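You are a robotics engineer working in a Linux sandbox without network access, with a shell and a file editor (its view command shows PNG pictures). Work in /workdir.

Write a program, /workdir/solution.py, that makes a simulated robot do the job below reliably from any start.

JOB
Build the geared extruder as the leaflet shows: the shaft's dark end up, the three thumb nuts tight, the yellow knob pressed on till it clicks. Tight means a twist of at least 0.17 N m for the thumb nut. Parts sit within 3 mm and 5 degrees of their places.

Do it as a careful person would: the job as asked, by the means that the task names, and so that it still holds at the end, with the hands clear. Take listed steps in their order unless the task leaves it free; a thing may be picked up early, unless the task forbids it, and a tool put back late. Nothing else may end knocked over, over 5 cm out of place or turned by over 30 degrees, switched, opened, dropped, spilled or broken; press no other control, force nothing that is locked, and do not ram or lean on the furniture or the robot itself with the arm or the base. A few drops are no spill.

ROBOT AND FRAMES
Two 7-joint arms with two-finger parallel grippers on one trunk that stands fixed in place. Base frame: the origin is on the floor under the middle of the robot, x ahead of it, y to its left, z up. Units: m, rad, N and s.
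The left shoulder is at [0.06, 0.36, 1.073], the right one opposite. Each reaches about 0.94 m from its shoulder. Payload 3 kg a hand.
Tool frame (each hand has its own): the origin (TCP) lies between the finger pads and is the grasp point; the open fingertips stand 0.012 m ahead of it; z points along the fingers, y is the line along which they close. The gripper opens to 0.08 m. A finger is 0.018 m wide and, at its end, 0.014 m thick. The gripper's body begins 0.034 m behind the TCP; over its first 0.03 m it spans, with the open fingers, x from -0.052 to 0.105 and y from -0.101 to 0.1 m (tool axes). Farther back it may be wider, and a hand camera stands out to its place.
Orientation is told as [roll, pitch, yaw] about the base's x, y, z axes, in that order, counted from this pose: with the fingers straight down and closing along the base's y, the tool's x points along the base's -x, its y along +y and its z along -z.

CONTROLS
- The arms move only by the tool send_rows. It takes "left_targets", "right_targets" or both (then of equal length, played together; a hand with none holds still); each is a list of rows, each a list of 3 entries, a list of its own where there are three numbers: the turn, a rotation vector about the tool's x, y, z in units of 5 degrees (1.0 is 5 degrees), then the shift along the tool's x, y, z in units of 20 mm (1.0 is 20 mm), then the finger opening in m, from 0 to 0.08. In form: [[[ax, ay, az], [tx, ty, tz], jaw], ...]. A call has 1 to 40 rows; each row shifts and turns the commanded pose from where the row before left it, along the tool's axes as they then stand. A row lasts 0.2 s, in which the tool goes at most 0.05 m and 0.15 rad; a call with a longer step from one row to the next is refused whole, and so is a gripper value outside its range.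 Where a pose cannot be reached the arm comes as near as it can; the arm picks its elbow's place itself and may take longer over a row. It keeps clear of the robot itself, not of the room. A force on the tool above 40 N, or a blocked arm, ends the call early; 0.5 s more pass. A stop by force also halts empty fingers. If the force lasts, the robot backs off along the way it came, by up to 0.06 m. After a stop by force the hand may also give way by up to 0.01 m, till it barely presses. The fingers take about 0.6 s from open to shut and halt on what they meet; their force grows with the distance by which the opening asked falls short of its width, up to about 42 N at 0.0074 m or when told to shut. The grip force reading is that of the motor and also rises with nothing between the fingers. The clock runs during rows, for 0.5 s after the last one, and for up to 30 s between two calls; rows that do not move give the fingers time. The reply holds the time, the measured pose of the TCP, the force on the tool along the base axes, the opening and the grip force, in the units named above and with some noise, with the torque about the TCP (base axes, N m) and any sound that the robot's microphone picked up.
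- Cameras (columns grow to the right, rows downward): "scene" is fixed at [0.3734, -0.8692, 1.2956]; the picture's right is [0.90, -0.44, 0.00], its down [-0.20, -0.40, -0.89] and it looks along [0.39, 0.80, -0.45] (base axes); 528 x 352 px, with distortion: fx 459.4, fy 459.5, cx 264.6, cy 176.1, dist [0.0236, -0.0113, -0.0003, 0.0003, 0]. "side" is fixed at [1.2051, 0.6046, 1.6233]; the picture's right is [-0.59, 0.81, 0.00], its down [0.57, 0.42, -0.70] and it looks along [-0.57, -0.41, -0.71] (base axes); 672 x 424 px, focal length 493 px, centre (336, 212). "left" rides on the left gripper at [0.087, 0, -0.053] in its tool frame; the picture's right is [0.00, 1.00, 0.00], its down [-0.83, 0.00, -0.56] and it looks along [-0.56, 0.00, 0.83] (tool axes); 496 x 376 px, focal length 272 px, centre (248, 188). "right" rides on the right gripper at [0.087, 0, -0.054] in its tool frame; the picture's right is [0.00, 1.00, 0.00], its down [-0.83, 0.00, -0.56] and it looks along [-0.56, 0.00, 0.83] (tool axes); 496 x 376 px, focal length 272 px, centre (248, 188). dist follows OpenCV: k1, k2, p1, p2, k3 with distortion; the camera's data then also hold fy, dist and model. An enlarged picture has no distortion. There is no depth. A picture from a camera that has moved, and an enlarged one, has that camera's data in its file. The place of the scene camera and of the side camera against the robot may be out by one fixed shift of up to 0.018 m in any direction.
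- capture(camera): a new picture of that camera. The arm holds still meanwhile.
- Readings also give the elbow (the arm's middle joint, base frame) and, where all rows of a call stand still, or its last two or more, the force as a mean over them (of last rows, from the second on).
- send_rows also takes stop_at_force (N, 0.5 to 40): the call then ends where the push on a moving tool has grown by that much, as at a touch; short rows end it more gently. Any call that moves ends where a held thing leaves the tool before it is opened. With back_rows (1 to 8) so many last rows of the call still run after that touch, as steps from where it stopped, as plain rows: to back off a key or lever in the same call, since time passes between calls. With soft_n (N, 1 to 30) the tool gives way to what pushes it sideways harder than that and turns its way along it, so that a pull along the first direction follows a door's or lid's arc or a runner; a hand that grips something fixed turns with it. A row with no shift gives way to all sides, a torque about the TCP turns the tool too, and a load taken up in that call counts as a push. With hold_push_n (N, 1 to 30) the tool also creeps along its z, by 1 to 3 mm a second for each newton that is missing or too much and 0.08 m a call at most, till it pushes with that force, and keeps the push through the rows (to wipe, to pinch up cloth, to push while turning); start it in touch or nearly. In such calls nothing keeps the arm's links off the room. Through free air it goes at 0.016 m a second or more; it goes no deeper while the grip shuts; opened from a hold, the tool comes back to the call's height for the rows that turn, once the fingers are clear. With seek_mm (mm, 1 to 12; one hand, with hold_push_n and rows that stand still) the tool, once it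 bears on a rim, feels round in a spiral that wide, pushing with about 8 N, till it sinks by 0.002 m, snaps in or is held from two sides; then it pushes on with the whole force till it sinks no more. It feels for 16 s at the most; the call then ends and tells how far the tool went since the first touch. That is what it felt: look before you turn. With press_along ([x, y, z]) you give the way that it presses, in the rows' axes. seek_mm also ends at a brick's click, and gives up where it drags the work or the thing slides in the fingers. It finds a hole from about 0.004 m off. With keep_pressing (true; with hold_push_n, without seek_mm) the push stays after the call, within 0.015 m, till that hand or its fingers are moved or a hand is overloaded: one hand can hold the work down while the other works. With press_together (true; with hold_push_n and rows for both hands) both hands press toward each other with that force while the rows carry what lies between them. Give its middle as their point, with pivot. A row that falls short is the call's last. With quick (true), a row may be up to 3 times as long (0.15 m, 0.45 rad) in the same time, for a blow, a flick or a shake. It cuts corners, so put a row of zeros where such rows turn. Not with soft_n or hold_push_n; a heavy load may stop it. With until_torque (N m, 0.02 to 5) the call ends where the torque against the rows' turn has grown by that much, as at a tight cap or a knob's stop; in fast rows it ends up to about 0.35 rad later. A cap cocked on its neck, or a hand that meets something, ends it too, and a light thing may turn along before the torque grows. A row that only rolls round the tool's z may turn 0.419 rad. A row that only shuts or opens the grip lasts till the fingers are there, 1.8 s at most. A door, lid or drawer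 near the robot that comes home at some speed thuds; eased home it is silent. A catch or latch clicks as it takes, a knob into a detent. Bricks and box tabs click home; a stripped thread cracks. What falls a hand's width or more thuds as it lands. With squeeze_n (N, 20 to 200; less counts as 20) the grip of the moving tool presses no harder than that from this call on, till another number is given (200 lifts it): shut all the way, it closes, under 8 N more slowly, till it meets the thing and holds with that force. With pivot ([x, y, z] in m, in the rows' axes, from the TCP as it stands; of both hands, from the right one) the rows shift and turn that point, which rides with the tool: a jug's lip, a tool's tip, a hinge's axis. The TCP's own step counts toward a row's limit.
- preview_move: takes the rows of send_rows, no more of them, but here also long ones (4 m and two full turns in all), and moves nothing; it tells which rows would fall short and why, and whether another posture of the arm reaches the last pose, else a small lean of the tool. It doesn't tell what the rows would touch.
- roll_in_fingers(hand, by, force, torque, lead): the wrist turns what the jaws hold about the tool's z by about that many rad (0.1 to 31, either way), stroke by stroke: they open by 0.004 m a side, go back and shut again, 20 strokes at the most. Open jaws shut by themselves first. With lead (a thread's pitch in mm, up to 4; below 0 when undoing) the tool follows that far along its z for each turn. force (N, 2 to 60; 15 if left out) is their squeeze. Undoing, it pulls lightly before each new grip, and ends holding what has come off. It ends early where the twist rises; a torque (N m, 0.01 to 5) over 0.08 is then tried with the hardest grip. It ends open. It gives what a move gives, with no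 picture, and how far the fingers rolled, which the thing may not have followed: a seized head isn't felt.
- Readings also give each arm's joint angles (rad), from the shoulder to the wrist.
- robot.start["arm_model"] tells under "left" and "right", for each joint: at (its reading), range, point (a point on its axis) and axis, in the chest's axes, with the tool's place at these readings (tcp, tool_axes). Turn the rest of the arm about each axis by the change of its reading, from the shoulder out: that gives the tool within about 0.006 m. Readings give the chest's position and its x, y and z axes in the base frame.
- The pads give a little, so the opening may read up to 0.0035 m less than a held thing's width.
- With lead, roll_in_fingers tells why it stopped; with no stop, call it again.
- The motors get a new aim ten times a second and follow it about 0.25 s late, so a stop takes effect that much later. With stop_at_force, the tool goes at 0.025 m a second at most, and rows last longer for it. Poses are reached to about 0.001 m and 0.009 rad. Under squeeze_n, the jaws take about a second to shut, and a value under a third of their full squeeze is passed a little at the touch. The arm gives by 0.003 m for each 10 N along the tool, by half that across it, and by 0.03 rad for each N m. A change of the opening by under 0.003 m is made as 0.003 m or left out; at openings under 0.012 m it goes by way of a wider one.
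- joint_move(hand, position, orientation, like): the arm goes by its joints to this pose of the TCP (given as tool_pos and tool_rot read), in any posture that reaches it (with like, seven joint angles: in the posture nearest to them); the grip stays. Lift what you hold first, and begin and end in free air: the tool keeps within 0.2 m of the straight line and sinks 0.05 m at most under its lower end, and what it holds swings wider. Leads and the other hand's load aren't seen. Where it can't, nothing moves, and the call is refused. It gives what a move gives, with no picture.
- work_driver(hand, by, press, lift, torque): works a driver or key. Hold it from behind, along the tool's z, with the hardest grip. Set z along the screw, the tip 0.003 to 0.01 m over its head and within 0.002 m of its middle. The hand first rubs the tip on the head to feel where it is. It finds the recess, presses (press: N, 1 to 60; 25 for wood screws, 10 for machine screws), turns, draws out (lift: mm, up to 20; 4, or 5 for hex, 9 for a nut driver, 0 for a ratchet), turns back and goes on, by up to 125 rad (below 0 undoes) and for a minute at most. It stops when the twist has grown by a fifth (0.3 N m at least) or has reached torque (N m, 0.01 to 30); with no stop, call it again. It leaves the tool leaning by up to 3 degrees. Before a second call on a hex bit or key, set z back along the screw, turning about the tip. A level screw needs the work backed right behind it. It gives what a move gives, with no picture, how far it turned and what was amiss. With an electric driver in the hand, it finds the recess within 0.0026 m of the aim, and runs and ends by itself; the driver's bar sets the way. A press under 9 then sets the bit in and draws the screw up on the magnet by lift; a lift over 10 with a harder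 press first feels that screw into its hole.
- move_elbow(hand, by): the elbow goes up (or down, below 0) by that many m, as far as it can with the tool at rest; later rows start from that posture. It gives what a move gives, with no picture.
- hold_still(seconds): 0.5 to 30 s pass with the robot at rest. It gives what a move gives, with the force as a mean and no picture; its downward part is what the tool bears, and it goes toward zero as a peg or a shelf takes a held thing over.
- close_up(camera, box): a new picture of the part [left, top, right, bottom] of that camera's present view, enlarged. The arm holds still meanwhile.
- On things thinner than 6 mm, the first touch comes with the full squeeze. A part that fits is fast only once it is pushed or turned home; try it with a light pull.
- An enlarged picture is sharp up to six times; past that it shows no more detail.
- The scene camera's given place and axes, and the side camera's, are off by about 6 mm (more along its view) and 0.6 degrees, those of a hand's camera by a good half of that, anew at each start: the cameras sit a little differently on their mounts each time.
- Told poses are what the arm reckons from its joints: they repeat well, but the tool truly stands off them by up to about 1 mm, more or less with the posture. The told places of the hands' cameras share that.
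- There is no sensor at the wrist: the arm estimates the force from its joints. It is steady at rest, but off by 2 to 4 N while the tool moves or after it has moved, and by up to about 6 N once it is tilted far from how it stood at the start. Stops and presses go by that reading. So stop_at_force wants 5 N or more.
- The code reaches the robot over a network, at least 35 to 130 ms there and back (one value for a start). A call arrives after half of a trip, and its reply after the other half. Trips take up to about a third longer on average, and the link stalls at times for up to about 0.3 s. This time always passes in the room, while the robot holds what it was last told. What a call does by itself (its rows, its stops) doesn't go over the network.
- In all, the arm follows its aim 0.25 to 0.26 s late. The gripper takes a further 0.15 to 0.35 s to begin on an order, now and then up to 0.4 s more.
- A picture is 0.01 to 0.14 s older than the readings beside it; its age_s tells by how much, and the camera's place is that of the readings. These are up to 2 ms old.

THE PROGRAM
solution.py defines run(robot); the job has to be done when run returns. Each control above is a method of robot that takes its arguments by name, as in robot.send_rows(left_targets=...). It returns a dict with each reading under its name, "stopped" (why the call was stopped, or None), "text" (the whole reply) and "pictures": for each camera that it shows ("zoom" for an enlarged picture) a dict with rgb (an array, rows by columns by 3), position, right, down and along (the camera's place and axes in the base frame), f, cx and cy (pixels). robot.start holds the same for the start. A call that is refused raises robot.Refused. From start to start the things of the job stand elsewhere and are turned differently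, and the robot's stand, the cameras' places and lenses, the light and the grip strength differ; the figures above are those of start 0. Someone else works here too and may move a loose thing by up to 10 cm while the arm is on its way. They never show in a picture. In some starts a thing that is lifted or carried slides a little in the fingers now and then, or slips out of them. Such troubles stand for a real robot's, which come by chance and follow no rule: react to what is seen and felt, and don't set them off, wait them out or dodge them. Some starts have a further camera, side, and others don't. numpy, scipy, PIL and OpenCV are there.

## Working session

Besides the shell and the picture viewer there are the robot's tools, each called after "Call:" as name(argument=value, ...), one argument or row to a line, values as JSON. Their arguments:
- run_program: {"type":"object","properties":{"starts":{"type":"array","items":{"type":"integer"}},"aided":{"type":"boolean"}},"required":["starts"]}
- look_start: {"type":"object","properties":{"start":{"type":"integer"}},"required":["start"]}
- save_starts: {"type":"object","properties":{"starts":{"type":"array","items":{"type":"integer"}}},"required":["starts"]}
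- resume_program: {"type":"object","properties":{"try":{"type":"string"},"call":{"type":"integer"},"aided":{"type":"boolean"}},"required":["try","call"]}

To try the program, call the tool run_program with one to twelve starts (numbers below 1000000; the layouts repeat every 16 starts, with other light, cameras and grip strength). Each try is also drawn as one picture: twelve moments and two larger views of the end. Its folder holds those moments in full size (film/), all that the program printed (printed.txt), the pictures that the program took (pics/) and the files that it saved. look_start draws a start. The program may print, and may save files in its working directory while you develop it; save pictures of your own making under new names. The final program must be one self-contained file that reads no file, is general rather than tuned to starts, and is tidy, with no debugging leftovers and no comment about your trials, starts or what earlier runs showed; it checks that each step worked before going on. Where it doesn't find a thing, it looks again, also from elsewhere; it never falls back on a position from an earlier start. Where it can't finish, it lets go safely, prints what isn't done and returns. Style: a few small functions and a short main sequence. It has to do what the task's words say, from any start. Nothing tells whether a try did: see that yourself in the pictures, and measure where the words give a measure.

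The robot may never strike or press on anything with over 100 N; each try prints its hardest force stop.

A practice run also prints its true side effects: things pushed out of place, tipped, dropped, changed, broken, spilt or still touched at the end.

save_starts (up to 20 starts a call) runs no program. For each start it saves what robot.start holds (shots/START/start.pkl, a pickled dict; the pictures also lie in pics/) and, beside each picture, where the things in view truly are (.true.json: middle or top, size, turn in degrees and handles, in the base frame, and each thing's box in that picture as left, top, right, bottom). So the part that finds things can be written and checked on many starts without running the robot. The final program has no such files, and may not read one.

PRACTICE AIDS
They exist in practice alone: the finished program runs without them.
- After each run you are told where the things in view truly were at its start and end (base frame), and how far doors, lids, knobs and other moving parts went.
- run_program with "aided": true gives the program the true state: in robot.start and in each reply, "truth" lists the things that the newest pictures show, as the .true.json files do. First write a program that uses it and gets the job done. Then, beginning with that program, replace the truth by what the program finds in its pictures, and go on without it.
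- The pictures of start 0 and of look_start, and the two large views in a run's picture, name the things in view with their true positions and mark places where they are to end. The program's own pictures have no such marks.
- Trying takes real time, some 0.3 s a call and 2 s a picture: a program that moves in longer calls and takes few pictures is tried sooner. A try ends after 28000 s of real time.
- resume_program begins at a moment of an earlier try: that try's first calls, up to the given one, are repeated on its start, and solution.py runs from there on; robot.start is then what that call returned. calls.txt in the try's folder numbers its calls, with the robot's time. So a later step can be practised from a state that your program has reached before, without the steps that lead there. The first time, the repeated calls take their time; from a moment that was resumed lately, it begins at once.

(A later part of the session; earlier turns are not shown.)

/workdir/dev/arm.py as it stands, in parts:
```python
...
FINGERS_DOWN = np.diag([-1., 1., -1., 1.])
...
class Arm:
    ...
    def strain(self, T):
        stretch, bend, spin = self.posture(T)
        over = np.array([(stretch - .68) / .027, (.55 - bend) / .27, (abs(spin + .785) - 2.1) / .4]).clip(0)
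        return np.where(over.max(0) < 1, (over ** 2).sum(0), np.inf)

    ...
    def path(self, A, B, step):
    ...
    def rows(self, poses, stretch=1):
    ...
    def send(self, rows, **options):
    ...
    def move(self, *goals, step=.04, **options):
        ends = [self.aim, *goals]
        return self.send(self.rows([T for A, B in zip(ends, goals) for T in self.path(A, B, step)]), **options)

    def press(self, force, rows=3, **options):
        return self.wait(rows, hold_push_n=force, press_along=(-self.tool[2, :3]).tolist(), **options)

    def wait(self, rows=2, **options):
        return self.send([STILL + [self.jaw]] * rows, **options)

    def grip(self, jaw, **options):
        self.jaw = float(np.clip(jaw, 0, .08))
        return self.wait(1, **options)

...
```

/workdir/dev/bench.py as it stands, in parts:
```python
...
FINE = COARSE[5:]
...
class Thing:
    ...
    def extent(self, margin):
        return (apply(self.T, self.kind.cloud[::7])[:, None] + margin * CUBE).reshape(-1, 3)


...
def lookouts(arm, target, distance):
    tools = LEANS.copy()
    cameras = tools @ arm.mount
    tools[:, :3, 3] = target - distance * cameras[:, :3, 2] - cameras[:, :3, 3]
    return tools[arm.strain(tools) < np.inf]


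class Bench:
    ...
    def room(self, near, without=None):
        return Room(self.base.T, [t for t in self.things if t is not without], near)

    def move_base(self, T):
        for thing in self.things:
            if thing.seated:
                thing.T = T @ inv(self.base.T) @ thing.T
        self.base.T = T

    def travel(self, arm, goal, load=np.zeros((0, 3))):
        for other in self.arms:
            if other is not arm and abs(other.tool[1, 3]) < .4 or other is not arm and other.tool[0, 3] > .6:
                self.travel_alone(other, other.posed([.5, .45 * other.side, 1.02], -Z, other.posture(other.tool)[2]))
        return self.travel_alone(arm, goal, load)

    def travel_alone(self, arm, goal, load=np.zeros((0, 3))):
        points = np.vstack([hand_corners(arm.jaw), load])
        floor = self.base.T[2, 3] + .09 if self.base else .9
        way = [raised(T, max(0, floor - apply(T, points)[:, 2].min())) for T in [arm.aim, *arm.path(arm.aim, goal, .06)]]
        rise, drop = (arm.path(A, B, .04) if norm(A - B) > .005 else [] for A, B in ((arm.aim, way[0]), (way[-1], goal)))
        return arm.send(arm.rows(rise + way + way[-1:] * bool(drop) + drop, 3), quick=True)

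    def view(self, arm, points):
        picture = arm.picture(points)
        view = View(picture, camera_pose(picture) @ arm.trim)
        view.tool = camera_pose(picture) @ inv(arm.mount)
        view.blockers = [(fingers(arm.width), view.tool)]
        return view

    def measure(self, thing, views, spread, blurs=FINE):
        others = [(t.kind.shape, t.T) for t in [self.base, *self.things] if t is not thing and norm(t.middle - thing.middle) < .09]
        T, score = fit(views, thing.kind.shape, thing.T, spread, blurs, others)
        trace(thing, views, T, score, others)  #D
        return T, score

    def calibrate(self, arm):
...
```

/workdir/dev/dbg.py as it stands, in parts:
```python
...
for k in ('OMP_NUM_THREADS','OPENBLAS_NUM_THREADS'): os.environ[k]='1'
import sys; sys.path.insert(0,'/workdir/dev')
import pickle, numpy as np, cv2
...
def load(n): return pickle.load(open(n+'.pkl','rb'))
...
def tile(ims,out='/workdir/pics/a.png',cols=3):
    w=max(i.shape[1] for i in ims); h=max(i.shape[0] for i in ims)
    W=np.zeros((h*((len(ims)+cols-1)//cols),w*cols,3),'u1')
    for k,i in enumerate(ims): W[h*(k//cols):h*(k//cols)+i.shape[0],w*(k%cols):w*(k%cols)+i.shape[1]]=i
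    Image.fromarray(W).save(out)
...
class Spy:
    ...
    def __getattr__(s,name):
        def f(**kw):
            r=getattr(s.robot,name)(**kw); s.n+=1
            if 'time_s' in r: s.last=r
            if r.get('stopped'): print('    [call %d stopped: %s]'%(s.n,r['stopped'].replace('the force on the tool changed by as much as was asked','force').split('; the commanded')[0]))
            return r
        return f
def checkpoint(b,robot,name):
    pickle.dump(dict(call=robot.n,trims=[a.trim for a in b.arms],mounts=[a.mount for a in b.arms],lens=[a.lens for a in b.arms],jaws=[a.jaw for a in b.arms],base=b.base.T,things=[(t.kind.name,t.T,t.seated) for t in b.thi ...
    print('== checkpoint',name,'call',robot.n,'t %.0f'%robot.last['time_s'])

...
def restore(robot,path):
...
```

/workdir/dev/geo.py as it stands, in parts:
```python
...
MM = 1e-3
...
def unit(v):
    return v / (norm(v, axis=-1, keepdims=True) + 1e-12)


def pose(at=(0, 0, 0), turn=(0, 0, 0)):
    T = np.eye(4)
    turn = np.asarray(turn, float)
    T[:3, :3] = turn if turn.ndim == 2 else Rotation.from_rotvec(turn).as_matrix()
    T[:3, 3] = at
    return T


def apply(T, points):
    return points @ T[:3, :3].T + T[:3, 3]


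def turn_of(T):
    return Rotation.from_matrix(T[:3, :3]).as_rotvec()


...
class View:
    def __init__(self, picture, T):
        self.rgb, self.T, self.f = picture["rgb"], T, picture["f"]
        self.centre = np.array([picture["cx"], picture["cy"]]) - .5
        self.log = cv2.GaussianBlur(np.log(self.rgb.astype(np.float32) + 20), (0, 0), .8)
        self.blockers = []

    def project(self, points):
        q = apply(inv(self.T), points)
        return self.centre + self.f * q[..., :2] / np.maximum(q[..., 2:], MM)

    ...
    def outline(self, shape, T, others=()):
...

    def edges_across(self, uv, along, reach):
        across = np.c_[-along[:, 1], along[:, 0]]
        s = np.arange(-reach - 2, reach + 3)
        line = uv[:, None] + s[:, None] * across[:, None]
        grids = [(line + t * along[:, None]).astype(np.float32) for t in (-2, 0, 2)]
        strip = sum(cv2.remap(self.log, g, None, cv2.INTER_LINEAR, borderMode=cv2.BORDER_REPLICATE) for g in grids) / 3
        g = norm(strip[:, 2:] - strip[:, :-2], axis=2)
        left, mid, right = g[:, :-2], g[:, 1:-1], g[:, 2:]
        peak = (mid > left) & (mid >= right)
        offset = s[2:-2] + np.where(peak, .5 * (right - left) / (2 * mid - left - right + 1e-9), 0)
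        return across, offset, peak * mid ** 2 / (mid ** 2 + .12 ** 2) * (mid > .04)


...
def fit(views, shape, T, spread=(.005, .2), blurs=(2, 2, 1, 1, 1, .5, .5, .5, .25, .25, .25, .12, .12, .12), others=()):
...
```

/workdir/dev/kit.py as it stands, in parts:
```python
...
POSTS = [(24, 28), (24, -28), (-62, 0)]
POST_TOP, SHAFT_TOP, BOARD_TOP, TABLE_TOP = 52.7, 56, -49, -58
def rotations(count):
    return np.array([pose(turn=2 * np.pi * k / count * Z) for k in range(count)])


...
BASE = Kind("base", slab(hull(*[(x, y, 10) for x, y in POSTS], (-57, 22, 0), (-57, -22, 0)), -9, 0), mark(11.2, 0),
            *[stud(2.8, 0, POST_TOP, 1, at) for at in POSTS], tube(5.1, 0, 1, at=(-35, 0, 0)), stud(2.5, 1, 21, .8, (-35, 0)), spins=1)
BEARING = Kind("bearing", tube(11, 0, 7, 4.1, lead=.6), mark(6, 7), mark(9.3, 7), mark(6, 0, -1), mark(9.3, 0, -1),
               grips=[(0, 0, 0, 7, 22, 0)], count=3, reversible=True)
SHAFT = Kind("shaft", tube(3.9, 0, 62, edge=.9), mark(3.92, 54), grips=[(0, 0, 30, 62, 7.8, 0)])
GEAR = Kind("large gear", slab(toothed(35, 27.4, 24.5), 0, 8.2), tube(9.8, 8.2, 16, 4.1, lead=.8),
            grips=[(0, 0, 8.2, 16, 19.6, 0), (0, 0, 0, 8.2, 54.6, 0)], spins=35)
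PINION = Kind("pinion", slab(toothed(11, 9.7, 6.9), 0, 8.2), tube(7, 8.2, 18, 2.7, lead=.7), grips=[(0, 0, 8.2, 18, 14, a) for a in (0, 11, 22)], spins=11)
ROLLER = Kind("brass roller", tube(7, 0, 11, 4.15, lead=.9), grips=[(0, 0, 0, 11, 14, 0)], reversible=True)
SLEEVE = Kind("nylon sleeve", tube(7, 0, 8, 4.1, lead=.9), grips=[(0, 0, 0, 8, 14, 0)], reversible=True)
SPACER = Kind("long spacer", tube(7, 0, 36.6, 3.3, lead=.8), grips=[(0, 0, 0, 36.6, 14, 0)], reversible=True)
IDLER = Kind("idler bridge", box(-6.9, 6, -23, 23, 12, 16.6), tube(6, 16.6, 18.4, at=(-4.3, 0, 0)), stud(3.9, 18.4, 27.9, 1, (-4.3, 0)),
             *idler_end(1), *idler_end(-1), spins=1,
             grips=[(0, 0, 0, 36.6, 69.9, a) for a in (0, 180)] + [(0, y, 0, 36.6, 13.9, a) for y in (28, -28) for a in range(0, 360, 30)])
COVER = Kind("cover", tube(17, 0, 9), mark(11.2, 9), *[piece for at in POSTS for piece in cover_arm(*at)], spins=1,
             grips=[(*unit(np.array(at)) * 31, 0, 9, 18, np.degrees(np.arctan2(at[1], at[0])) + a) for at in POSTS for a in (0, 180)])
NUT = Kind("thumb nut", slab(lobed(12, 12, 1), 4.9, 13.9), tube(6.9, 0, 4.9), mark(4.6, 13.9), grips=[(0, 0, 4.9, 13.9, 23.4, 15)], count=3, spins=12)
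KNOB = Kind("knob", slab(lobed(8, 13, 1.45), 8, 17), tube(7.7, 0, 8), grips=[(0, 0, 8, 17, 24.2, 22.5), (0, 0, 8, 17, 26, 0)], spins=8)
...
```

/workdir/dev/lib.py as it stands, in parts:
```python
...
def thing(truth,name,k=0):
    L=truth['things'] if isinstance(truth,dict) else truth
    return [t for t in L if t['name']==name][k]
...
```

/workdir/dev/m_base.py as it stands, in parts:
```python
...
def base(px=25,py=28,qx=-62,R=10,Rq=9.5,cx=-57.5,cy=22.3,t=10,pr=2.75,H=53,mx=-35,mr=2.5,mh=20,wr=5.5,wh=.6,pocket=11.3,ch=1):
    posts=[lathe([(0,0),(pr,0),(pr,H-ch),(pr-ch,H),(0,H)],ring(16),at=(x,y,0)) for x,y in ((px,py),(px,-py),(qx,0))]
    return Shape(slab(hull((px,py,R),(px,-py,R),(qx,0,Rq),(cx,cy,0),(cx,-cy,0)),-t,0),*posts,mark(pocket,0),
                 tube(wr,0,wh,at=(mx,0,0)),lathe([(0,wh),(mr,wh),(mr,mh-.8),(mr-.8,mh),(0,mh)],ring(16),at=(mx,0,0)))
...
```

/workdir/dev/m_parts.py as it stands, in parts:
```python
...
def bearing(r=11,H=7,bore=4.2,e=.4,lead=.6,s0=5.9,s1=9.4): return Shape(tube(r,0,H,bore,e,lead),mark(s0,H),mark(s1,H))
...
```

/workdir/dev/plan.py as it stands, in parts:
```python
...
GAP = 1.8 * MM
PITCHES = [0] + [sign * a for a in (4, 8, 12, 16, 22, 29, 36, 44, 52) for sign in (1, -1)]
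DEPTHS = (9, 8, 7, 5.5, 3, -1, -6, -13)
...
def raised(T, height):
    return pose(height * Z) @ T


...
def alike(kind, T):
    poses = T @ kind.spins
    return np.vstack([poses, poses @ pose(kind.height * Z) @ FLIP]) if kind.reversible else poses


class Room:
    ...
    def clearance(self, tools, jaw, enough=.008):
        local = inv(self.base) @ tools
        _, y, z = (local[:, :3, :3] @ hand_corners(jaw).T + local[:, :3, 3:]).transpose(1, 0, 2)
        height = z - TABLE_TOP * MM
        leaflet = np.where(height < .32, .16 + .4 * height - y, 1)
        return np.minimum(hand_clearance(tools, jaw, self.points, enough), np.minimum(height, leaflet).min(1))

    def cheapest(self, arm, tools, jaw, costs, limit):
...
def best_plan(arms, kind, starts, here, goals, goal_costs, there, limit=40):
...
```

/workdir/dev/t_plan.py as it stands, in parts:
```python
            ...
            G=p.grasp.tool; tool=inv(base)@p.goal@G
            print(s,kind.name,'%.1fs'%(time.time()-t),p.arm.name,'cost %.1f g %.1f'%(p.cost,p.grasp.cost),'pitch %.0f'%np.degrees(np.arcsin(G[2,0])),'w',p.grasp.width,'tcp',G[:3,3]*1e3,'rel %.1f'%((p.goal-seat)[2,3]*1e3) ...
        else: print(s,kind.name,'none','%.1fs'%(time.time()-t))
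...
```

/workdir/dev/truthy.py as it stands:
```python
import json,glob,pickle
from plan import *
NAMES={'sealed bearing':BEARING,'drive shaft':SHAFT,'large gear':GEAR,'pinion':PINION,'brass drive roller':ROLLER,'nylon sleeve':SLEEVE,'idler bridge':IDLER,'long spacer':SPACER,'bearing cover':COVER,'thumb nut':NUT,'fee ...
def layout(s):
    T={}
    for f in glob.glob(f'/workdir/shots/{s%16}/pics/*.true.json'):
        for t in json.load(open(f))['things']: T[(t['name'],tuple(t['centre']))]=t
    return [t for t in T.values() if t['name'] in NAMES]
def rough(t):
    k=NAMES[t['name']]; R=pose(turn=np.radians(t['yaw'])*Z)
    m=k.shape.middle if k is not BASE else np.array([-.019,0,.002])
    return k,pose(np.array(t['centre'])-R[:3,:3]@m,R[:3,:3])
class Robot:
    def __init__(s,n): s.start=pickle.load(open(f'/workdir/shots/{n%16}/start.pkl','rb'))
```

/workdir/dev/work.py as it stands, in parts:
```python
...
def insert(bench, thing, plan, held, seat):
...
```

View /workdir/pics/a.png

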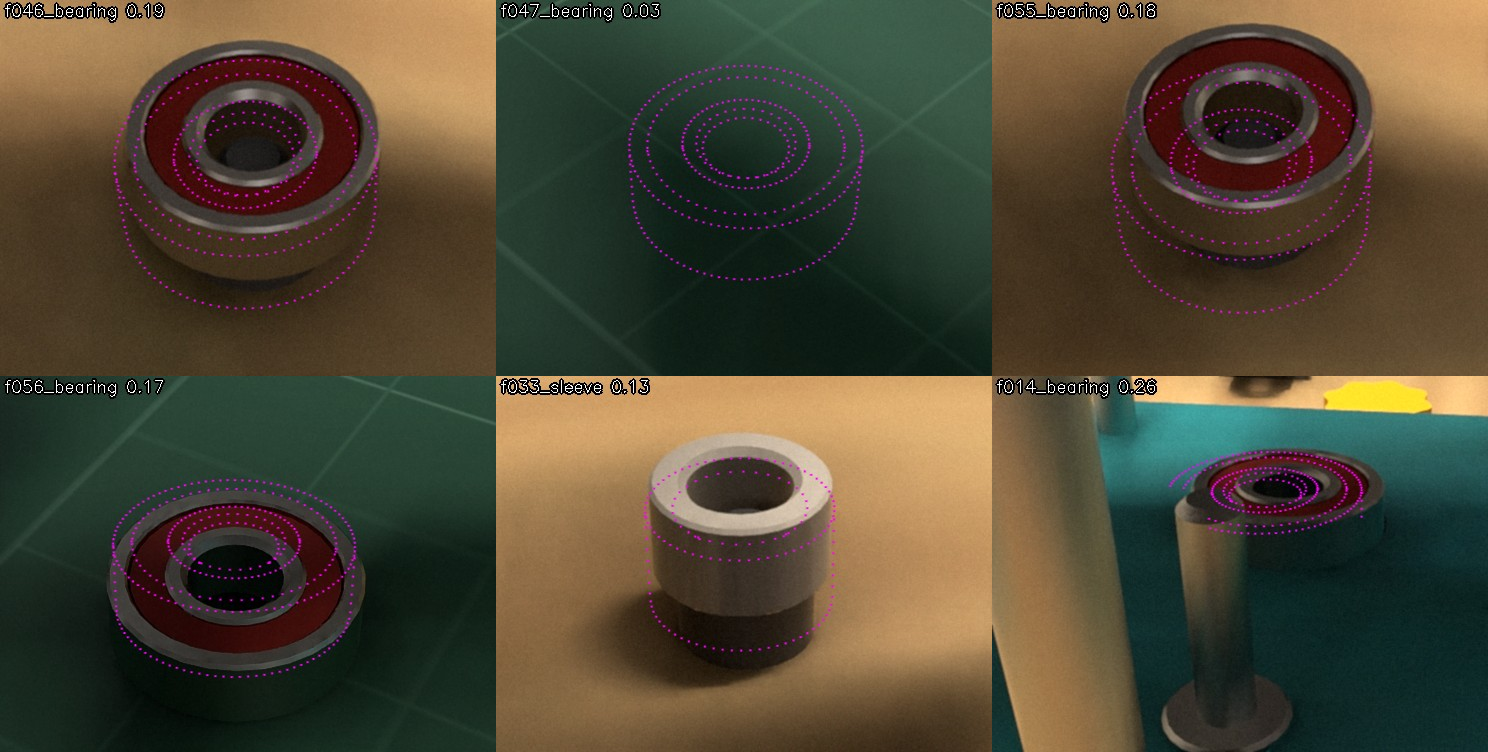

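```bash
cd /workdir; grep -n "" runs/014_start8/log.txt | sed -n 13,26p | cut -c1-200
python3 - <<'E'
import re
p='/workdir/dev/geo.py'; s=open(p).read()
s=s.replace("""        self.blockers = []
""","""        self.blockers, self.grains = [], {}
""")
s=s.replace("""    def edges_across(self""","""    def grain(self, shrink):
        if shrink not in self.grains:
            small = cv2.blur(self.log, (shrink | 1, shrink | 1))[::shrink, ::shrink]
            small = cv2.GaussianBlur(small, (0, 0), .7)
            slope = (cv2.Sobel(small, -1, 1, 0) + 1j * cv2.Sobel(small, -1, 0, 1)) / 8
            self.grains[shrink] = np.pad((slope ** 2).sum(2) / ((abs(slope) ** 2).sum(2) + .04 ** 2), 1)
        return self.grains[shrink]

    def match(self, shape, T, shifts, blur, others=()):
        _, uv, along, weight = self.outline(shape, T, others)
        middle = apply(T, shape.middle)
        shrink = max(1, round(blur * self.f / norm(middle - self.T[:3, 3])))
        grain = self.grain(shrink)
        at = np.rint((uv + (self.project(middle + shifts) - self.project(middle))[:, None]) / shrink).astype(int) + 1
        seen = grain[at[..., 1].clip(0, len(grain) - 1), at[..., 0].clip(0, grain.shape[1] - 1)]
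        return -(seen @ (weight * (along @ (1, -1j)) ** 2)).real, weight.sum()

    def edges_across(self""")
s+='''

def grid(reach, step):
    axes = [np.arange(-int(r / step), int(r / step) + 1) * step for r in reach]
    return np.stack(np.meshgrid(*axes), -1).reshape(-1, 3)


def snap(views, shape, T, reach, blur=.6 * MM, others=()):
    shifts = grid(reach, blur)
    scores = sum(view.match(shape, T, shifts, blur, others)[0] for view in views)
    return pose(shifts[np.argmax(scores)]) @ T
'''
open(p,'w').write(s)
p='/workdir/dev/bench.py'; s=open(p).read()
s=s.replace("""    def measure(self, thing, views, spread, blurs=FINE):""","""    def measure(self, thing, views, spread, blurs=FINE, reach=None):""")
s=s.replace("""        T, score = fit(views, thing.kind.shape, thing.T, spread, blurs, others)""","""        T = thing.T if reach is None else snap(views, thing.kind.shape, thing.T, reach, others=others)
        T, score = fit(views, thing.kind.shape, T, spread, blurs, others)""")
open(p,'w').write(s)
E
cat > solution.py <<'E'
import sys,time; sys.path.insert(0,'/workdir/dev')
from dbg import *
from work import *
np.set_printoptions(precision=2,suppress=True,linewidth=150)
def run(robot):
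    sys.stdout=open('log.txt','w',buffering=1)
    robot,b=restore(robot,'/workdir/runs/014_start8/ck_1.pkl')
    arm=b.arms[1]; th=[t for t in b.things if t.seated][0]
    def look(tag):
        vs=[]
        for spin in (np.pi/2,0,-np.pi/2):
            tl=lookouts(arm,th.middle,.16); ok=b.room(th.middle).clearance(tl,.08,.03)>.012; tl=tl[ok]
            d=(tl@arm.mount)[:,:3,2]; want=unit(np.array([np.cos(spin),np.sin(spin),-1.3]))
            arm.jaw=.08; b.travel(arm,tl[np.argmax(d@want)])
            v=b.view(arm,b.base.extent(.004)); b.move_base(b.measure(b.base,[v],(.002,.01),reach=(.004,.004,0))[0])
            v2=b.view(arm,th.extent(.008)); v2.T=inv(b.base.T)@v2.T; v2.blockers=[]; vs.append(v2)
        for v in vs: v.T=b.base.T@v.T
        th.T,s=b.measure(th,vs,(.002,.1),reach=(.003,.003,.006)); L=inv(b.base.T)@th.T
        print(tag,'bearing in base',L[:3,3]/MM,'axis',np.degrees(L[:2,2]),s)
    look('before')
    top=apply(th.T,.007*Z)
    tool=pose(top+.0124*Z)@pose(turn=np.pi/2*Z)@FINGERS_DOWN
    c=[pose(top+.0124*Z)@pose(turn=a*Z)@FINGERS_DOWN for a in (0,np.pi,np.pi/2,-np.pi/2)]; c=np.array(c)
    rm=b.room(top,th); print(rm.clearance(raised(c,-.004),0)/MM,arm.strain(c))
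    k=np.argmax(rm.clearance(raised(c,-.004),0)-.001*arm.strain(c)); tool=c[k]
    arm.jaw=0; b.travel(arm,raised(tool,.02)); arm.move(raised(tool,.004),step=.004)
    def rep(tag): print(tag,'tip z in base %.2f'%((apply(inv(b.base.T)@arm.tool,.0124*Z))[2]/MM),(arm.tool-tool)[:2,3]/MM,arm.reading['right_force'],arm.reading['right_wrist_torque'],arm.reading['time_s'],arm.reading['text'][:arm.reading['text'].index('time_s')])
    arm.wait(3); rep('free')
    for f in (3,6,10,15,20,25,30):
        arm.press(f,rows=8); rep(f)
    arm.move(raised(arm.aim,.03),step=.004)
    look('after')
E
```

```text
13:== checkpoint 0 call 22 t 32
14:   costs [np.float64(8.0), np.float64(7.4), np.float64(2.9)]
15:bearing direct right cost 8.0 pitch -4 tcp [ 2.36  0.   16.19] z -2.0 closing -90 call 22
16:    f011_bearing score 0.63 moved [ 0.43  0.87 -0.41] turned [ 0.6 -0.3 -0. ] at [745.4  25.9 754.1] tilt 0.6
17:   at grasp [ 0.26  0.15 -0.11] [ 0.08  0.01 -0.05]
18:   gripped t59 [746.8  27.9 770.3] [0.002, -0.082, 1.046] F [-0.1, -0.5, -0.3] T [0.37, -0.17, -0.02] w 0.0207 41.0 
19:    f012_bearing score 0.67 moved [-0.18  0.51  0.34] turned [-1.2  0.2 -0. ] at [ 795.4 -112.9  877.2] tilt 1.0
20:   in hand [-0.53  0.18 -0.3 ] tool [ 3.24  0.32 15.65]
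21:    f013_base score 0.82 moved [-0.57 -0.83  1.76] turned [ 0.1 -0.1  0.3] at [ 795.3 -114.7  798.9] tilt 0.1
22:   entered [-0.1  -0.12  0.1 ] [-0.25 -0.14  0.21] [-0.9, -0.8, 1.2]
23:   lowered [-0.1  -0.12  0.1 ] [-0.25 -0.14  0.21] [-0.6, -0.8, 1.1] base z -1.9 call 35 t 71.2
24:   sought [ 1.   -0.92 -1.4 ] [ 0.21  0.09 -1.26] [-0.1, 5.2, 7.3] base z -3.4 call 36 t 88.3
25:      
26:    f014_bearing score 0.37 moved [0.16 0.09 2.59] turned [-3.1  1.7 -0.3] at [ 795.5 -114.7  795.5] tilt 3.5
```

Call:
resume_program(
  try="014_start8",
  call=39,
  aided=true,
)

```text
start 8: the program ran to its end; ended at 131 s after 29 calls; force stops 0; side effects: none; picture: runs/015_start8/film.png
truly, at the start (base frame, m): sealed bearing middle [0.745, 0.025, 0.758], turned -90.0 degrees; sealed bearing middle [0.745, 0.085, 0.758], turned -90.0 degrees; sealed bearing middle [0.745, 0.145, 0.758], turned -90.0 degrees; drive shaft middle [0.745, 0.205, 0.78], turned -90.0 degrees; large gear middle [0.82, 0.11, 0.763], turned -90.0 degrees; pinion middle [0.765, -0.013, 0.758], turned -134.0 degrees; brass drive roller middle [0.661, 0.215, 0.745], turned 50.0 degrees; nylon sleeve middle [0.855, 0.195, 0.759], turned -90.0 degrees; idler bridge middle [0.785, -0.22, 0.767], turned -90.0 degrees; long spacer middle [0.724, -0.062, 0.767], turned -96.0 degrees; bearing cover middle [0.835, -0.324, 0.763], turned -90.0 degrees; thumb nut middle [0.781, -0.49, 0.747], turned 74.0 degrees; thumb nut middle [0.693, -0.382, 0.756], turned -107.0 degrees; thumb nut middle [0.653, -0.434, 0.747], turned -63.0 degrees; feed knob middle [0.699, -0.335, 0.757], turned -25.0 degrees; extruder base middle [0.795, -0.096, 0.8], turned -90.0 degrees
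truly, at the end (base frame, m): sealed bearing middle [0.797, -0.115, 0.795], turned -59.0 degrees; sealed bearing middle [0.747, 0.085, 0.758], turned -90.0 degrees; sealed bearing middle [0.747, 0.145, 0.758], turned -90.0 degrees; drive shaft middle [0.746, 0.205, 0.78], turned -90.0 degrees; large gear middle [0.821, 0.111, 0.763], turned -90.0 degrees; pinion middle [0.767, -0.013, 0.758], turned -134.0 degrees; brass drive roller middle [0.661, 0.215, 0.745], turned 50.0 degrees; nylon sleeve middle [0.856, 0.196, 0.759], turned -90.0 degrees; idler bridge middle [0.787, -0.22, 0.767], turned -90.0 degrees; long spacer middle [0.726, -0.062, 0.767], turned -95.0 degrees; bearing cover middle [0.836, -0.324, 0.763], turned -90.0 degrees; thumb nut middle [0.781, -0.49, 0.747], turned 74.0 degrees; thumb nut middle [0.695, -0.382, 0.756], turned -107.0 degrees; thumb nut middle [0.653, -0.434, 0.747], turned -63.0 degrees; feed knob middle [0.701, -0.335, 0.757], turned -25.0 degrees; extruder base middle [0.796, -0.096, 0.8], turned -90.0 degrees
```

```bash
cd /workdir/runs/015_start8; cut -c1-220 log.txt; python3 -c "
import sys; sys.path.insert(0,'/workdir/dev')
from dbg import *
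import glob
tile([np.array(Image.open(f)) for f in sorted(glob.glob('f0*bearing.jpg'))],cols=2)
"
```

```text
    f001_base score 0.84 moved [ 0.45 -0.57 -1.15] turned [-0.1  0.  -0.2] at [ 795.8 -115.3  797.8] tilt 0.0
    f002_base score 0.80 moved [0.36 0.24 0.35] turned [-0. -0.  0.] at [ 796.1 -115.1  798.1] tilt 0.0
    f003_base score 0.81 moved [ 0.08  0.29 -0.74] turned [0.  0.1 0. ] at [ 796.2 -114.8  797.4] tilt 0.1
    f004_bearing score 0.65 moved [-0.07 -0.16  1.44] turned [ 1.4 -1.2 -0.4] at [ 796.3 -114.9  795.4] tilt 1.8
before bearing in base [ 0.08  0.09 -1.97] axis [-1.73  0.54] 0.6482310966507763
[-5.53 -5.53  1.02  1.02] [0.14 0.14 0.14  inf]
free tip z in base 8.23 [0.22 0.16] [0.9, -0.9, 1.4] [0.41, 0.06, -0.12] 106.1 
3 tip z in base 5.93 [0.12 0.26] [-0.6, -0.6, 3.8] [0.19, -0.02, -0.08] 108.3 
6 tip z in base 5.53 [0.52 0.16] [-2.3, -1.1, 6.9] [0.14, 0.01, -0.15] 110.5 
10 tip z in base 5.53 [0.62 0.16] [-2.1, -2.1, 9.7] [0.15, 0.03, -0.14] 112.6 
15 tip z in base 4.53 [0.82 0.36] [-3.1, -1.5, 14.3] [0.27, -0.15, -0.08] 114.8 
20 tip z in base 1.83 [1.52 0.36] [-6.7, -3.5, 21.0] [0.19, 0.03, -0.29] 117.0 
25 tip z in base 1.83 [1.62 0.36] [-6.4, -4.4, 25.2] [0.18, 0.09, -0.28] 119.1 
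30 tip z in base 1.73 [2.02 0.56] [-8.1, -5.1, 30.1] [0.16, 0.16, -0.29] 121.3 
    f005_base score 0.85 moved [ 0.03 -0.47  0.78] turned [-0.  -0.1 -0.2] at [ 796.3 -115.3  798.1] tilt 0.0
    f006_base score 0.80 moved [0.66 0.25 0.45] turned [ 0. -0.  0.] at [ 796.9 -115.   798.6] tilt 0.1
    f007_base score 0.81 moved [-0.53  0.54 -0.89] turned [-0.   0.1  0.1] at [ 796.4 -114.5  797.7] tilt 0.1
    f008_bearing score 0.43 moved [-0.12  0.08 -4.33] turned [1.2 1.3 0. ] at [ 796.4 -114.5  791.4] tilt 2.0
after bearing in base [ 0.   -0.03 -6.3 ] axis [-0.53  1.86] 0.42548013675549906
```

View /workdir/pics/a.png

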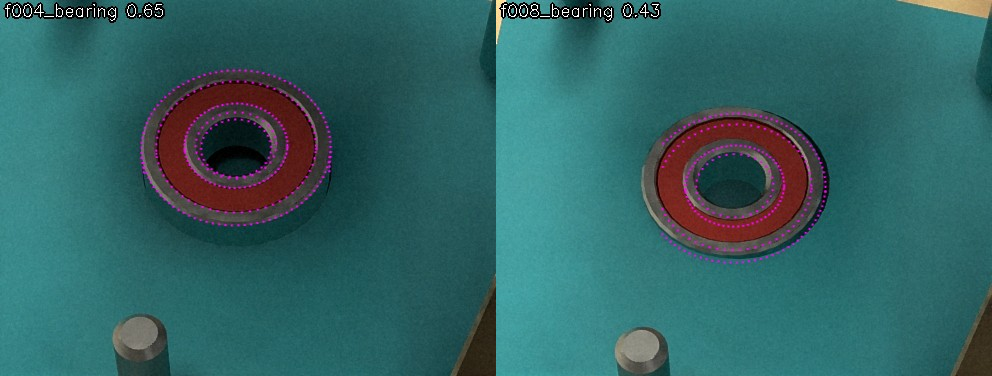

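```bash
cd /workdir/runs/015_start8; ls pics | tail -30 | tr '\n' ' '; for f in $(ls pics/*zoom*.json | tail -12); do python3 -c "
import json,sys
j=json.load(open('$f')); print('$f',j.get('position'),j.get('along'),j.get('age_s'),j.get('f'))"; done; cat calls.txt | tail -12; python3 -c "
import sys; sys.path.insert(0,'/workdir/dev')
from dbg import *
import glob
tile([np.array(Image.open(f)) for f in sorted(glob.glob('f00[567]*base.jpg'))],cols=3)
"
```

```text
050_zoom.json 050_zoom.png 053_zoom.json 053_zoom.png 054_zoom.json 054_zoom.png 056_zoom.json 056_zoom.png 057_zoom.json 057_zoom.png 060_zoom.json 060_zoom.png 061_zoom.json 061_zoom.png 077_zoom.json 077_zoom.png 078_zoom.json 078_zoom.png 081_zoom.json 081_zoom.png 082_zoom.json 082_zoom.png 084_zoom.json 084_zoom.png 085_zoom.json 085_zoom.png pics/053_zoom.json [0.7961, -0.2157, 0.9228] [0.0003, 0.6339, -0.7734] 0.1 464.4
pics/054_zoom.json [0.7961, -0.2161, 0.9223] [0.0004, 0.6337, -0.7735] 0.094 1442.8
pics/056_zoom.json [0.6954, -0.1151, 0.9219] [0.6315, 0.0013, -0.7754] 0.092 521.7
pics/057_zoom.json [0.6953, -0.1153, 0.9218] [0.6313, 0.0014, -0.7755] 0.109 1485.0
pics/060_zoom.json [0.7727, -0.0275, 0.931] [0.1462, -0.5435, -0.8266] 0.099 382.2
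pics/061_zoom.json [0.7724, -0.0276, 0.9299] [0.1463, -0.5438, -0.8264] 0.103 1351.3
pics/077_zoom.json [0.7974, -0.2159, 0.9237] [-0.0016, 0.6331, -0.774] 0.113 469.2
pics/078_zoom.json [0.7971, -0.2161, 0.923] [-0.0016, 0.6328, -0.7744] 0.116 1422.5
pics/081_zoom.json [0.6959, -0.1154, 0.9233] [0.6311, -0.0012, -0.7757] 0.111 527.9
pics/082_zoom.json [0.6957, -0.1157, 0.9232] [0.6309, -0.0011, -0.7759] 0.104 1501.5
pics/084_zoom.json [0.7735, -0.0282, 0.932] [0.1469, -0.5417, -0.8276] 0.118 381.7
pics/085_zoom.json [0.7733, -0.0284, 0.9319] [0.147, -0.5419, -0.8275] 0.112 1330.4
57 119.1 s send_rows
58 121.3 s send_rows
59 123.5 s send_rows
60 125.2 s send_rows
61 125.3 s close_up
62 125.5 s close_up
63 128.0 s send_rows
64 128.1 s close_up
65 128.2 s close_up
66 130.6 s send_rows
67 130.7 s close_up
68 130.8 s close_up
```

```bash
cd /workdir; grep -h -o "the commanded[^\"]\{0,160\}" -r runs/*/printed.txt runs/*/log.txt 2>/dev/null | sort | uniq -c | head -5; grep -h -i "sound\|click\|thud" -r runs/*/printed.txt runs/*/log.txt | cut -c1-250 | head -5
python3 - <<'E'
p='/workdir/dev/bench.py'; s=open(p).read()
s=s.replace("""way[-1:] * bool(drop) + drop, 3), quick=True)""","""way[-1:] * bool(drop) + drop + [goal] * 3, 3), quick=True)""")
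open(p,'w').write(s)
p='/workdir/dev/plan.py'; s=open(p).read()
s=s.replace("36, 44, 52)","36, 44, 52, 62, 74)")
open(p,'w').write(s)
E
cat > dev/work.py <<'E'
from bench import *
from dbg import show, note  #D

Seat = namedtuple("Seat", "kind at entry drops on_shaft press_jaw", defaults=(False, None))
STEPS = [Seat(BEARING, (0, 0, -6), 0, (4,), False, 0),
         Seat(SHAFT, (0, 0, -6), 1, (0,)),
         Seat(GEAR, (0, 0, 1), SHAFT_TOP, (0, 3, 6), True),
         Seat(PINION, (-35, 0, 1), 21, (0, 2, 4)),
         Seat(ROLLER, (0, 0, 17), SHAFT_TOP, (0, 3, 6, 10), True),
         Seat(SLEEVE, (0, 0, 28), SHAFT_TOP, (0, 3, 6), True),
         Seat(SPACER, (-62, 0, 0), POST_TOP, (0, 3, 6)),
         Seat(IDLER, (24, 0, 0), POST_TOP, (0, 3, 6)),
         Seat(BEARING, (19.7, 0, 18.4), 27.9, (6, 6.75, 7.5)),
         Seat(COVER, (0, 0, 36.6), POST_TOP, (0, 2, 4)),
         Seat(BEARING, (0, 0, 39.6), SHAFT_TOP, (4,), True, .013),
         *[Seat(NUT, (*at, 45.6), POST_TOP, (5,)) for at in POSTS],
         Seat(KNOB, (0, 0, 49), SHAFT_TOP, (4,), True)]
HOVER = 75


class Trouble(Exception):
    pass


def nearest(poses, T):
    return poses[np.argmin(norm((poses - T)[:, :3, :3], axis=(1, 2)))]


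def seat_pose(bench, seat):
    spin = 0
    if seat.kind is PINION:
        x, y, _ = (inv(bench.base.T) @ next(t.T for t in bench.things if t.kind is GEAR))[:3, 0]
        spin = ((np.pi - np.arctan2(y, x)) * len(GEAR.spins) - np.pi) / len(PINION.spins)
    return bench.base.T @ pose(np.array(seat.at) * MM, spin * Z)


def plan_to_seat(bench, thing, T, seat, limit=40):
    home = seat_pose(bench, seat)
    goals = np.vstack([raised(home @ thing.kind.spins, h * MM) for h in seat.drops])
    costs = np.repeat(np.linspace(0, 1.4, len(seat.drops)) ** 2, len(thing.kind.spins))
    return best_plan(bench.arms, thing.kind, alike(thing.kind, T), bench.room(T[:3, 3], thing), goals, costs, bench.room(home[:3, 3], thing), limit)


def free_spot(bench, thing):
    spots = apply(bench.base.T, np.array([(x, -150, TABLE_TOP) for x in range(-160, 161, 10)]) * MM)
    taken = np.vstack([apply(t.T, t.kind.cloud) for t in [bench.base, *bench.things] if t is not thing])
    space = norm(spots[:, None, :2] - taken[:, :2], axis=2).min(1)
    return spots[np.argmax(np.minimum(space, .05 + thing.kind.shape.radius) - .1 * abs(spots[:, 1]))]


def plan_to_table(bench, thing, spot):
    goals, costs = [], []
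    for tilt, cost in [(0, 0)]:
        for sign in (1, -1)[:1 + (tilt > 0)]:
            leaning = pose(turn=np.radians(sign * tilt) * Y)
            leaning[2, 3] = -apply(leaning, thing.kind.cloud)[:, 2].min()
            goals += list(pose(spot) @ rotations(48) @ leaning)
            costs += [cost] * 48
    return best_plan(bench.arms, thing.kind, alike(thing.kind, thing.T), bench.room(thing.middle, thing), np.array(goals), np.array(costs), bench.room(spot, thing))


def choose_plan(bench, thing, seat):
    direct = plan_to_seat(bench, thing, thing.T, seat)
    if direct and direct.cost < 6:
        return direct, True
    spot = free_spot(bench, thing)
    later, first = plan_to_seat(bench, thing, pose(spot), seat), plan_to_table(bench, thing, spot)
    print('   costs', [p and round(float(p.cost), 1) for p in (direct, later, first)])  #D
    if first and later and (not direct or later.cost + first.cost / 2 + 2 < direct.cost):
        return first, False
    return direct, True


def height_over(arm, goal):
    return (arm.tool - goal)[2, 3]


def glide(arm, goal, careful=(0,), lean=np.zeros(3), force=8):
    poses, left = [], max(1e-6, (arm.aim - goal)[2, 3])
    while left > 0:
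        left -= MM if any(-3 * MM < left - h < 5 * MM for h in careful) else 4 * MM
        poses.append(pose((Z + lean) * max(left, 0)) @ goal)
    return arm.send(arm.rows(poses), stop_at_force=force)


def feel_round(arm, depth):
    centre, turns = arm.aim, np.sqrt(np.arange(1, 29) / 3.5)
    spiral = .9 * MM * turns[:, None] * np.c_[np.cos(2 * np.pi * turns), np.sin(2 * np.pi * turns)]
    arm.press(10)
    for stretch in np.split(spiral, 7):
        note(arm, 'feel', centre)  #D
        if arm.tool[2, 3] < depth:
            break
        arm.press(6, [pose((x, y, (arm.aim - centre)[2, 3])) @ centre for x, y in stretch])
    return arm.tool[2, 3] < depth


def slide_down(arm, goal, entry, lean, slack):
    for _ in range(4):
        glide(arm, goal, (0, entry), lean)
        note(arm, 'slid', goal)  #D
        if height_over(arm, goal) < slack:
            return
        if not feel_round(arm, max(arm.tool[2, 3] - 3 * MM, goal[2, 3] + slack)):
            break
        if height_over(arm, goal) < slack:
            return
        goal = pose((arm.tool - goal)[:3, 3] - (Z + lean) * height_over(arm, goal)) @ goal
    raise Trouble("it does not slide on")


def pick(bench, thing, plan):
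    arm, grasp = plan.arm, plan.grasp
    arm.jaw = min(.08, grasp.width + .04)
    bench.travel(arm, raised(plan.start @ grasp.tool, .04))
    thing.T, score = bench.measure(thing, [bench.view(arm, thing.extent(.008))], (.002, .002, .0007, .03, .03, .1), reach=(.007, .007, 0))
    if score < .35:
        raise Trouble("it is not where it was")
    start = nearest(alike(thing.kind, thing.T), plan.start)
    tool, room = start @ grasp.tool, bench.room(thing.middle, thing)
    jaws = np.minimum(.08, grasp.width + 2 * GAP + np.arange(4) * 2 * MM)
    arm.jaw = float(jaws[np.argmax([min(room.clearance(tool[None], jaw)[0], 2 * MM) + jaw / 100 for jaw in jaws])])
    arm.move(raised(tool, .03))
    glide(arm, tool)
    note(arm, 'at grasp', tool)  #D
    arm.grip(0)
    held = inv(arm.tool) @ start
    arm.move(raised(arm.aim, .02), step=.004, stop_at_force=25)
    note(arm, 'lifted', tool)  #D
    if arm.width < grasp.width - .004:
        raise Trouble("the fingers missed it")
    return held


def check_hold(bench, arm, thing, held):
    thing.T = arm.tool @ held
    view = bench.view(arm, thing.extent(.004))
    thing.T = view.tool @ held
    thing.T, score = bench.measure(thing, [view], (.0006, .03))
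    print('   in hand', (inv(view.tool) @ thing.T - held)[:3, 3] / MM, 'tool', (inv(view.tool) @ thing.T)[:3, 3] / MM)  #D
    return inv(view.tool) @ thing.T


def release(arm, width):
    arm.grip(width + 2 * GAP)
    arm.move(raised(arm.aim, .03), step=.004, stop_at_force=15)


def set_down(bench, thing, plan, held):
    arm = plan.arm
    bench.travel(arm, raised(plan.goal, .02) @ inv(held), apply(held, thing.kind.cloud))
    glide(arm, raised(plan.goal, -.0005) @ inv(held))
    thing.T = arm.tool @ held
    release(arm, plan.grasp.width)


def look_at_base(bench, arm):
    view = bench.view(arm, bench.base.extent(.004))
    bench.move_base(bench.measure(bench.base, [view], (.002, .01), reach=(.004, .004, 0))[0])
    return view


def insert(bench, thing, plan, held, seat):
    arm, local = plan.arm, inv(bench.base.T) @ plan.goal
    bench.travel(arm, raised(plan.goal, HOVER * MM - local[2, 3]) @ inv(held), apply(held, thing.kind.cloud))
    held = check_hold(bench, arm, thing, held)
    view = look_at_base(bench, arm)
    goal, entry = bench.base.T @ local, seat.entry * MM - local[2, 3]
    lean = np.zeros(3)
    if seat.on_shaft:
        shaft = next(t for t in bench.things if t.kind is SHAFT)
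        shaft.T = bench.measure(shaft, [view], (.0002, .03))[0]
        lean = (apply(shaft.T, SHAFT.height * Z) - apply(bench.base.T, SHAFT_TOP * MM * Z)) * (1, 1, 0) / entry
        print('   shaft lean', lean * entry / MM)  #D
    tool = goal @ inv(held)
    slide_down(arm, tool, entry, lean, .9 * MM if seat.kind is BEARING else 2 * MM)
    thing.T, thing.seated = raised(goal, seat.at[2] * MM - local[2, 3]), True
    return held


def height_off(bench, arm, thing, seat):
    arm.grip(min(.08, arm.jaw + .03))
    view = look_at_base(bench, arm)
    T, score = bench.measure(thing, [view], (.0003, .0003, .002, .02, .02, .1), reach=(0, 0, .03))
    print('   seated at', (inv(bench.base.T) @ T)[:3, 3] / MM - seat.at)  #D
    return T


def push_home(bench, thing, seat):
    top = raised(seat_pose(bench, seat), thing.kind.height)
    pitches = np.radians(PITCHES)
    pokes = np.array([pose(turn=p * Y) @ FINGERS_DOWN @ pose(-np.array([-9 * np.sign(p), 0, 12.4]) * MM) for p in pitches])
    tools = (top @ rotations(48)[:, None] @ pokes).reshape(-1, 4, 4)
    room = bench.room(top[:3, 3], thing)
    options = [(*room.cheapest(arm, raised(tools, 3 * MM), seat.press_jaw, np.tile((pitches / .3) ** 2, 48), 40), arm) for arm in bench.arms]
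    cost, k, arm = min(options, key=lambda option: option[0])
    local = inv(bench.base.T) @ tools[k]
    print('   push', arm.name, 'cost %.1f' % cost, 'pitch', PITCHES[k % len(PITCHES)])  #D
    arm.jaw = .05
    bench.travel(arm, raised(tools[k], .04))
    look_at_base(bench, arm)
    tool = bench.base.T @ local
    arm.grip(seat.press_jaw)
    glide(arm, raised(tool, 4 * MM))
    for force in (12, 20, 28, 34):
        arm.press(force, [arm.aim] * 5)
        note(arm, 'push %d' % force, tool)  #D
        if height_over(arm, tool) < 1.2 * MM:
            break
    arm.move(raised(arm.aim, .04), step=.008)
    return arm


def mount(bench, seat):
    thing = min((t for t in bench.things if t.kind is seat.kind and not t.seated), key=lambda t: norm(t.middle - bench.base.middle))
    while True:
        plan, direct = choose_plan(bench, thing, seat)
        G = plan.grasp.tool; tl = inv(bench.base.T) @ plan.goal @ G  #D
        print(thing.kind.name, 'direct' if direct else 'staging', plan.arm.name, 'cost %.1f' % plan.cost, 'pitch %.0f' % np.degrees(np.arctan2(G[2, 0], -G[2, 2])), 'tcp', G[:3, 3] / MM, 'z %.1f' % ((inv(bench.base.T) @ plan.goal)[2, 3] / MM), 'closing %.0f' % np.degrees(np.arctan2(tl[1, 1], tl[0, 1])), 'call', plan.arm.robot.n)  #D
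        held = pick(bench, thing, plan)
        if direct:
            break
        set_down(bench, thing, plan, held)
    arm = plan.arm
    held = insert(bench, thing, plan, held, seat)
    if seat.kind in (NUT, KNOB):
        return thing, plan, held
    release(arm, plan.grasp.width)
    T = height_off(bench, arm, thing, seat)
    if seat.press_jaw is not None:
        T = height_off(bench, push_home(bench, thing, seat), thing, seat)
    if thing.kind is GEAR:
        thing.T = T
E
python3 - <<'E'
p='/workdir/dev/arm.py'; s=open(p).read()
s=s.replace("""    def press(self, force, rows=3, **options):
        return self.wait(rows, hold_push_n=force, press_along=(-self.tool[2, :3]).tolist(), **options)
""","""    def press(self, force, poses=None, **options):
        down = (-self.aim[2, :3]).tolist()
        return self.send(self.rows(poses or [self.aim] * 3), hold_push_n=force, press_along=down, **options)
""")
open(p,'w').write(s)
p='/workdir/dev/dbg.py'; s=open(p).read()
s+='''
def note(arm,tag,ref):
    import geo as G
    r=arm.reading; h=arm.name; t=r.get('text',''); t=t[:t.index('time_s')].strip() if 'time_s' in t else ''
    print('   %-8s'%tag,np.round((arm.tool-ref)[:3,3]*1e3,1),np.round(np.degrees(G.turn_of(arm.tool@np.linalg.inv(ref))),1),'F',r[h+'_force'],'w',r[h+'_width'],'c%d t%.0f'%(arm.robot.n,r['time_s']),{k:v for k,v in r.items() if 'sound' in k} or '')
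'''
s=s.replace("""            if r.get('stopped'): print""","""            if 'time_s' in r:
                ex=[l for l in r['text'].splitlines() if not l.startswith(('time_s','left_','right_','chest','stopped')) and name!='close_up']
                if ex: print('    [call %d says: %s]'%(s.n,' | '.join(ex)[:300]))
            if r.get('stopped'): print""")
open(p,'w').write(s)
E
cat > solution.py <<'E'
import sys,time; sys.path.insert(0,'/workdir/dev')
from dbg import *
from work import *
from truthy import rough,NAMES
np.set_printoptions(precision=2,suppress=True,linewidth=150)
def run(robot):
    sys.stdout=open('log.txt','w',buffering=1)
    robot=Spy(robot); b=Bench(robot)
    L=robot.start['truth']; L=L['things'] if isinstance(L,dict) else L
    b.things=[Thing(*rough(t)) for t in L if t['name'] in NAMES and t['name']!='extruder base']
    cover=[t for t in b.things if t.kind is COVER][0]; b.base=Thing(BASE,pose([.795,cover.T[1,3]+.228,.798],-np.pi/2*Z))
    for a in b.arms[::-1]: b.calibrate(a)
    for i,seat in enumerate(STEPS[:11]):
        checkpoint(b,robot,i); print('wall',time.strftime('%X'),'cpu %.0f'%time.process_time()); mount(b,seat)
    checkpoint(b,robot,i+1)
E
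```

```text
      6 the commanded pose now lies on the row's line, as far along as the tool got
      8 the commanded pose now lies on the row's line, as far along as the tool got]
```

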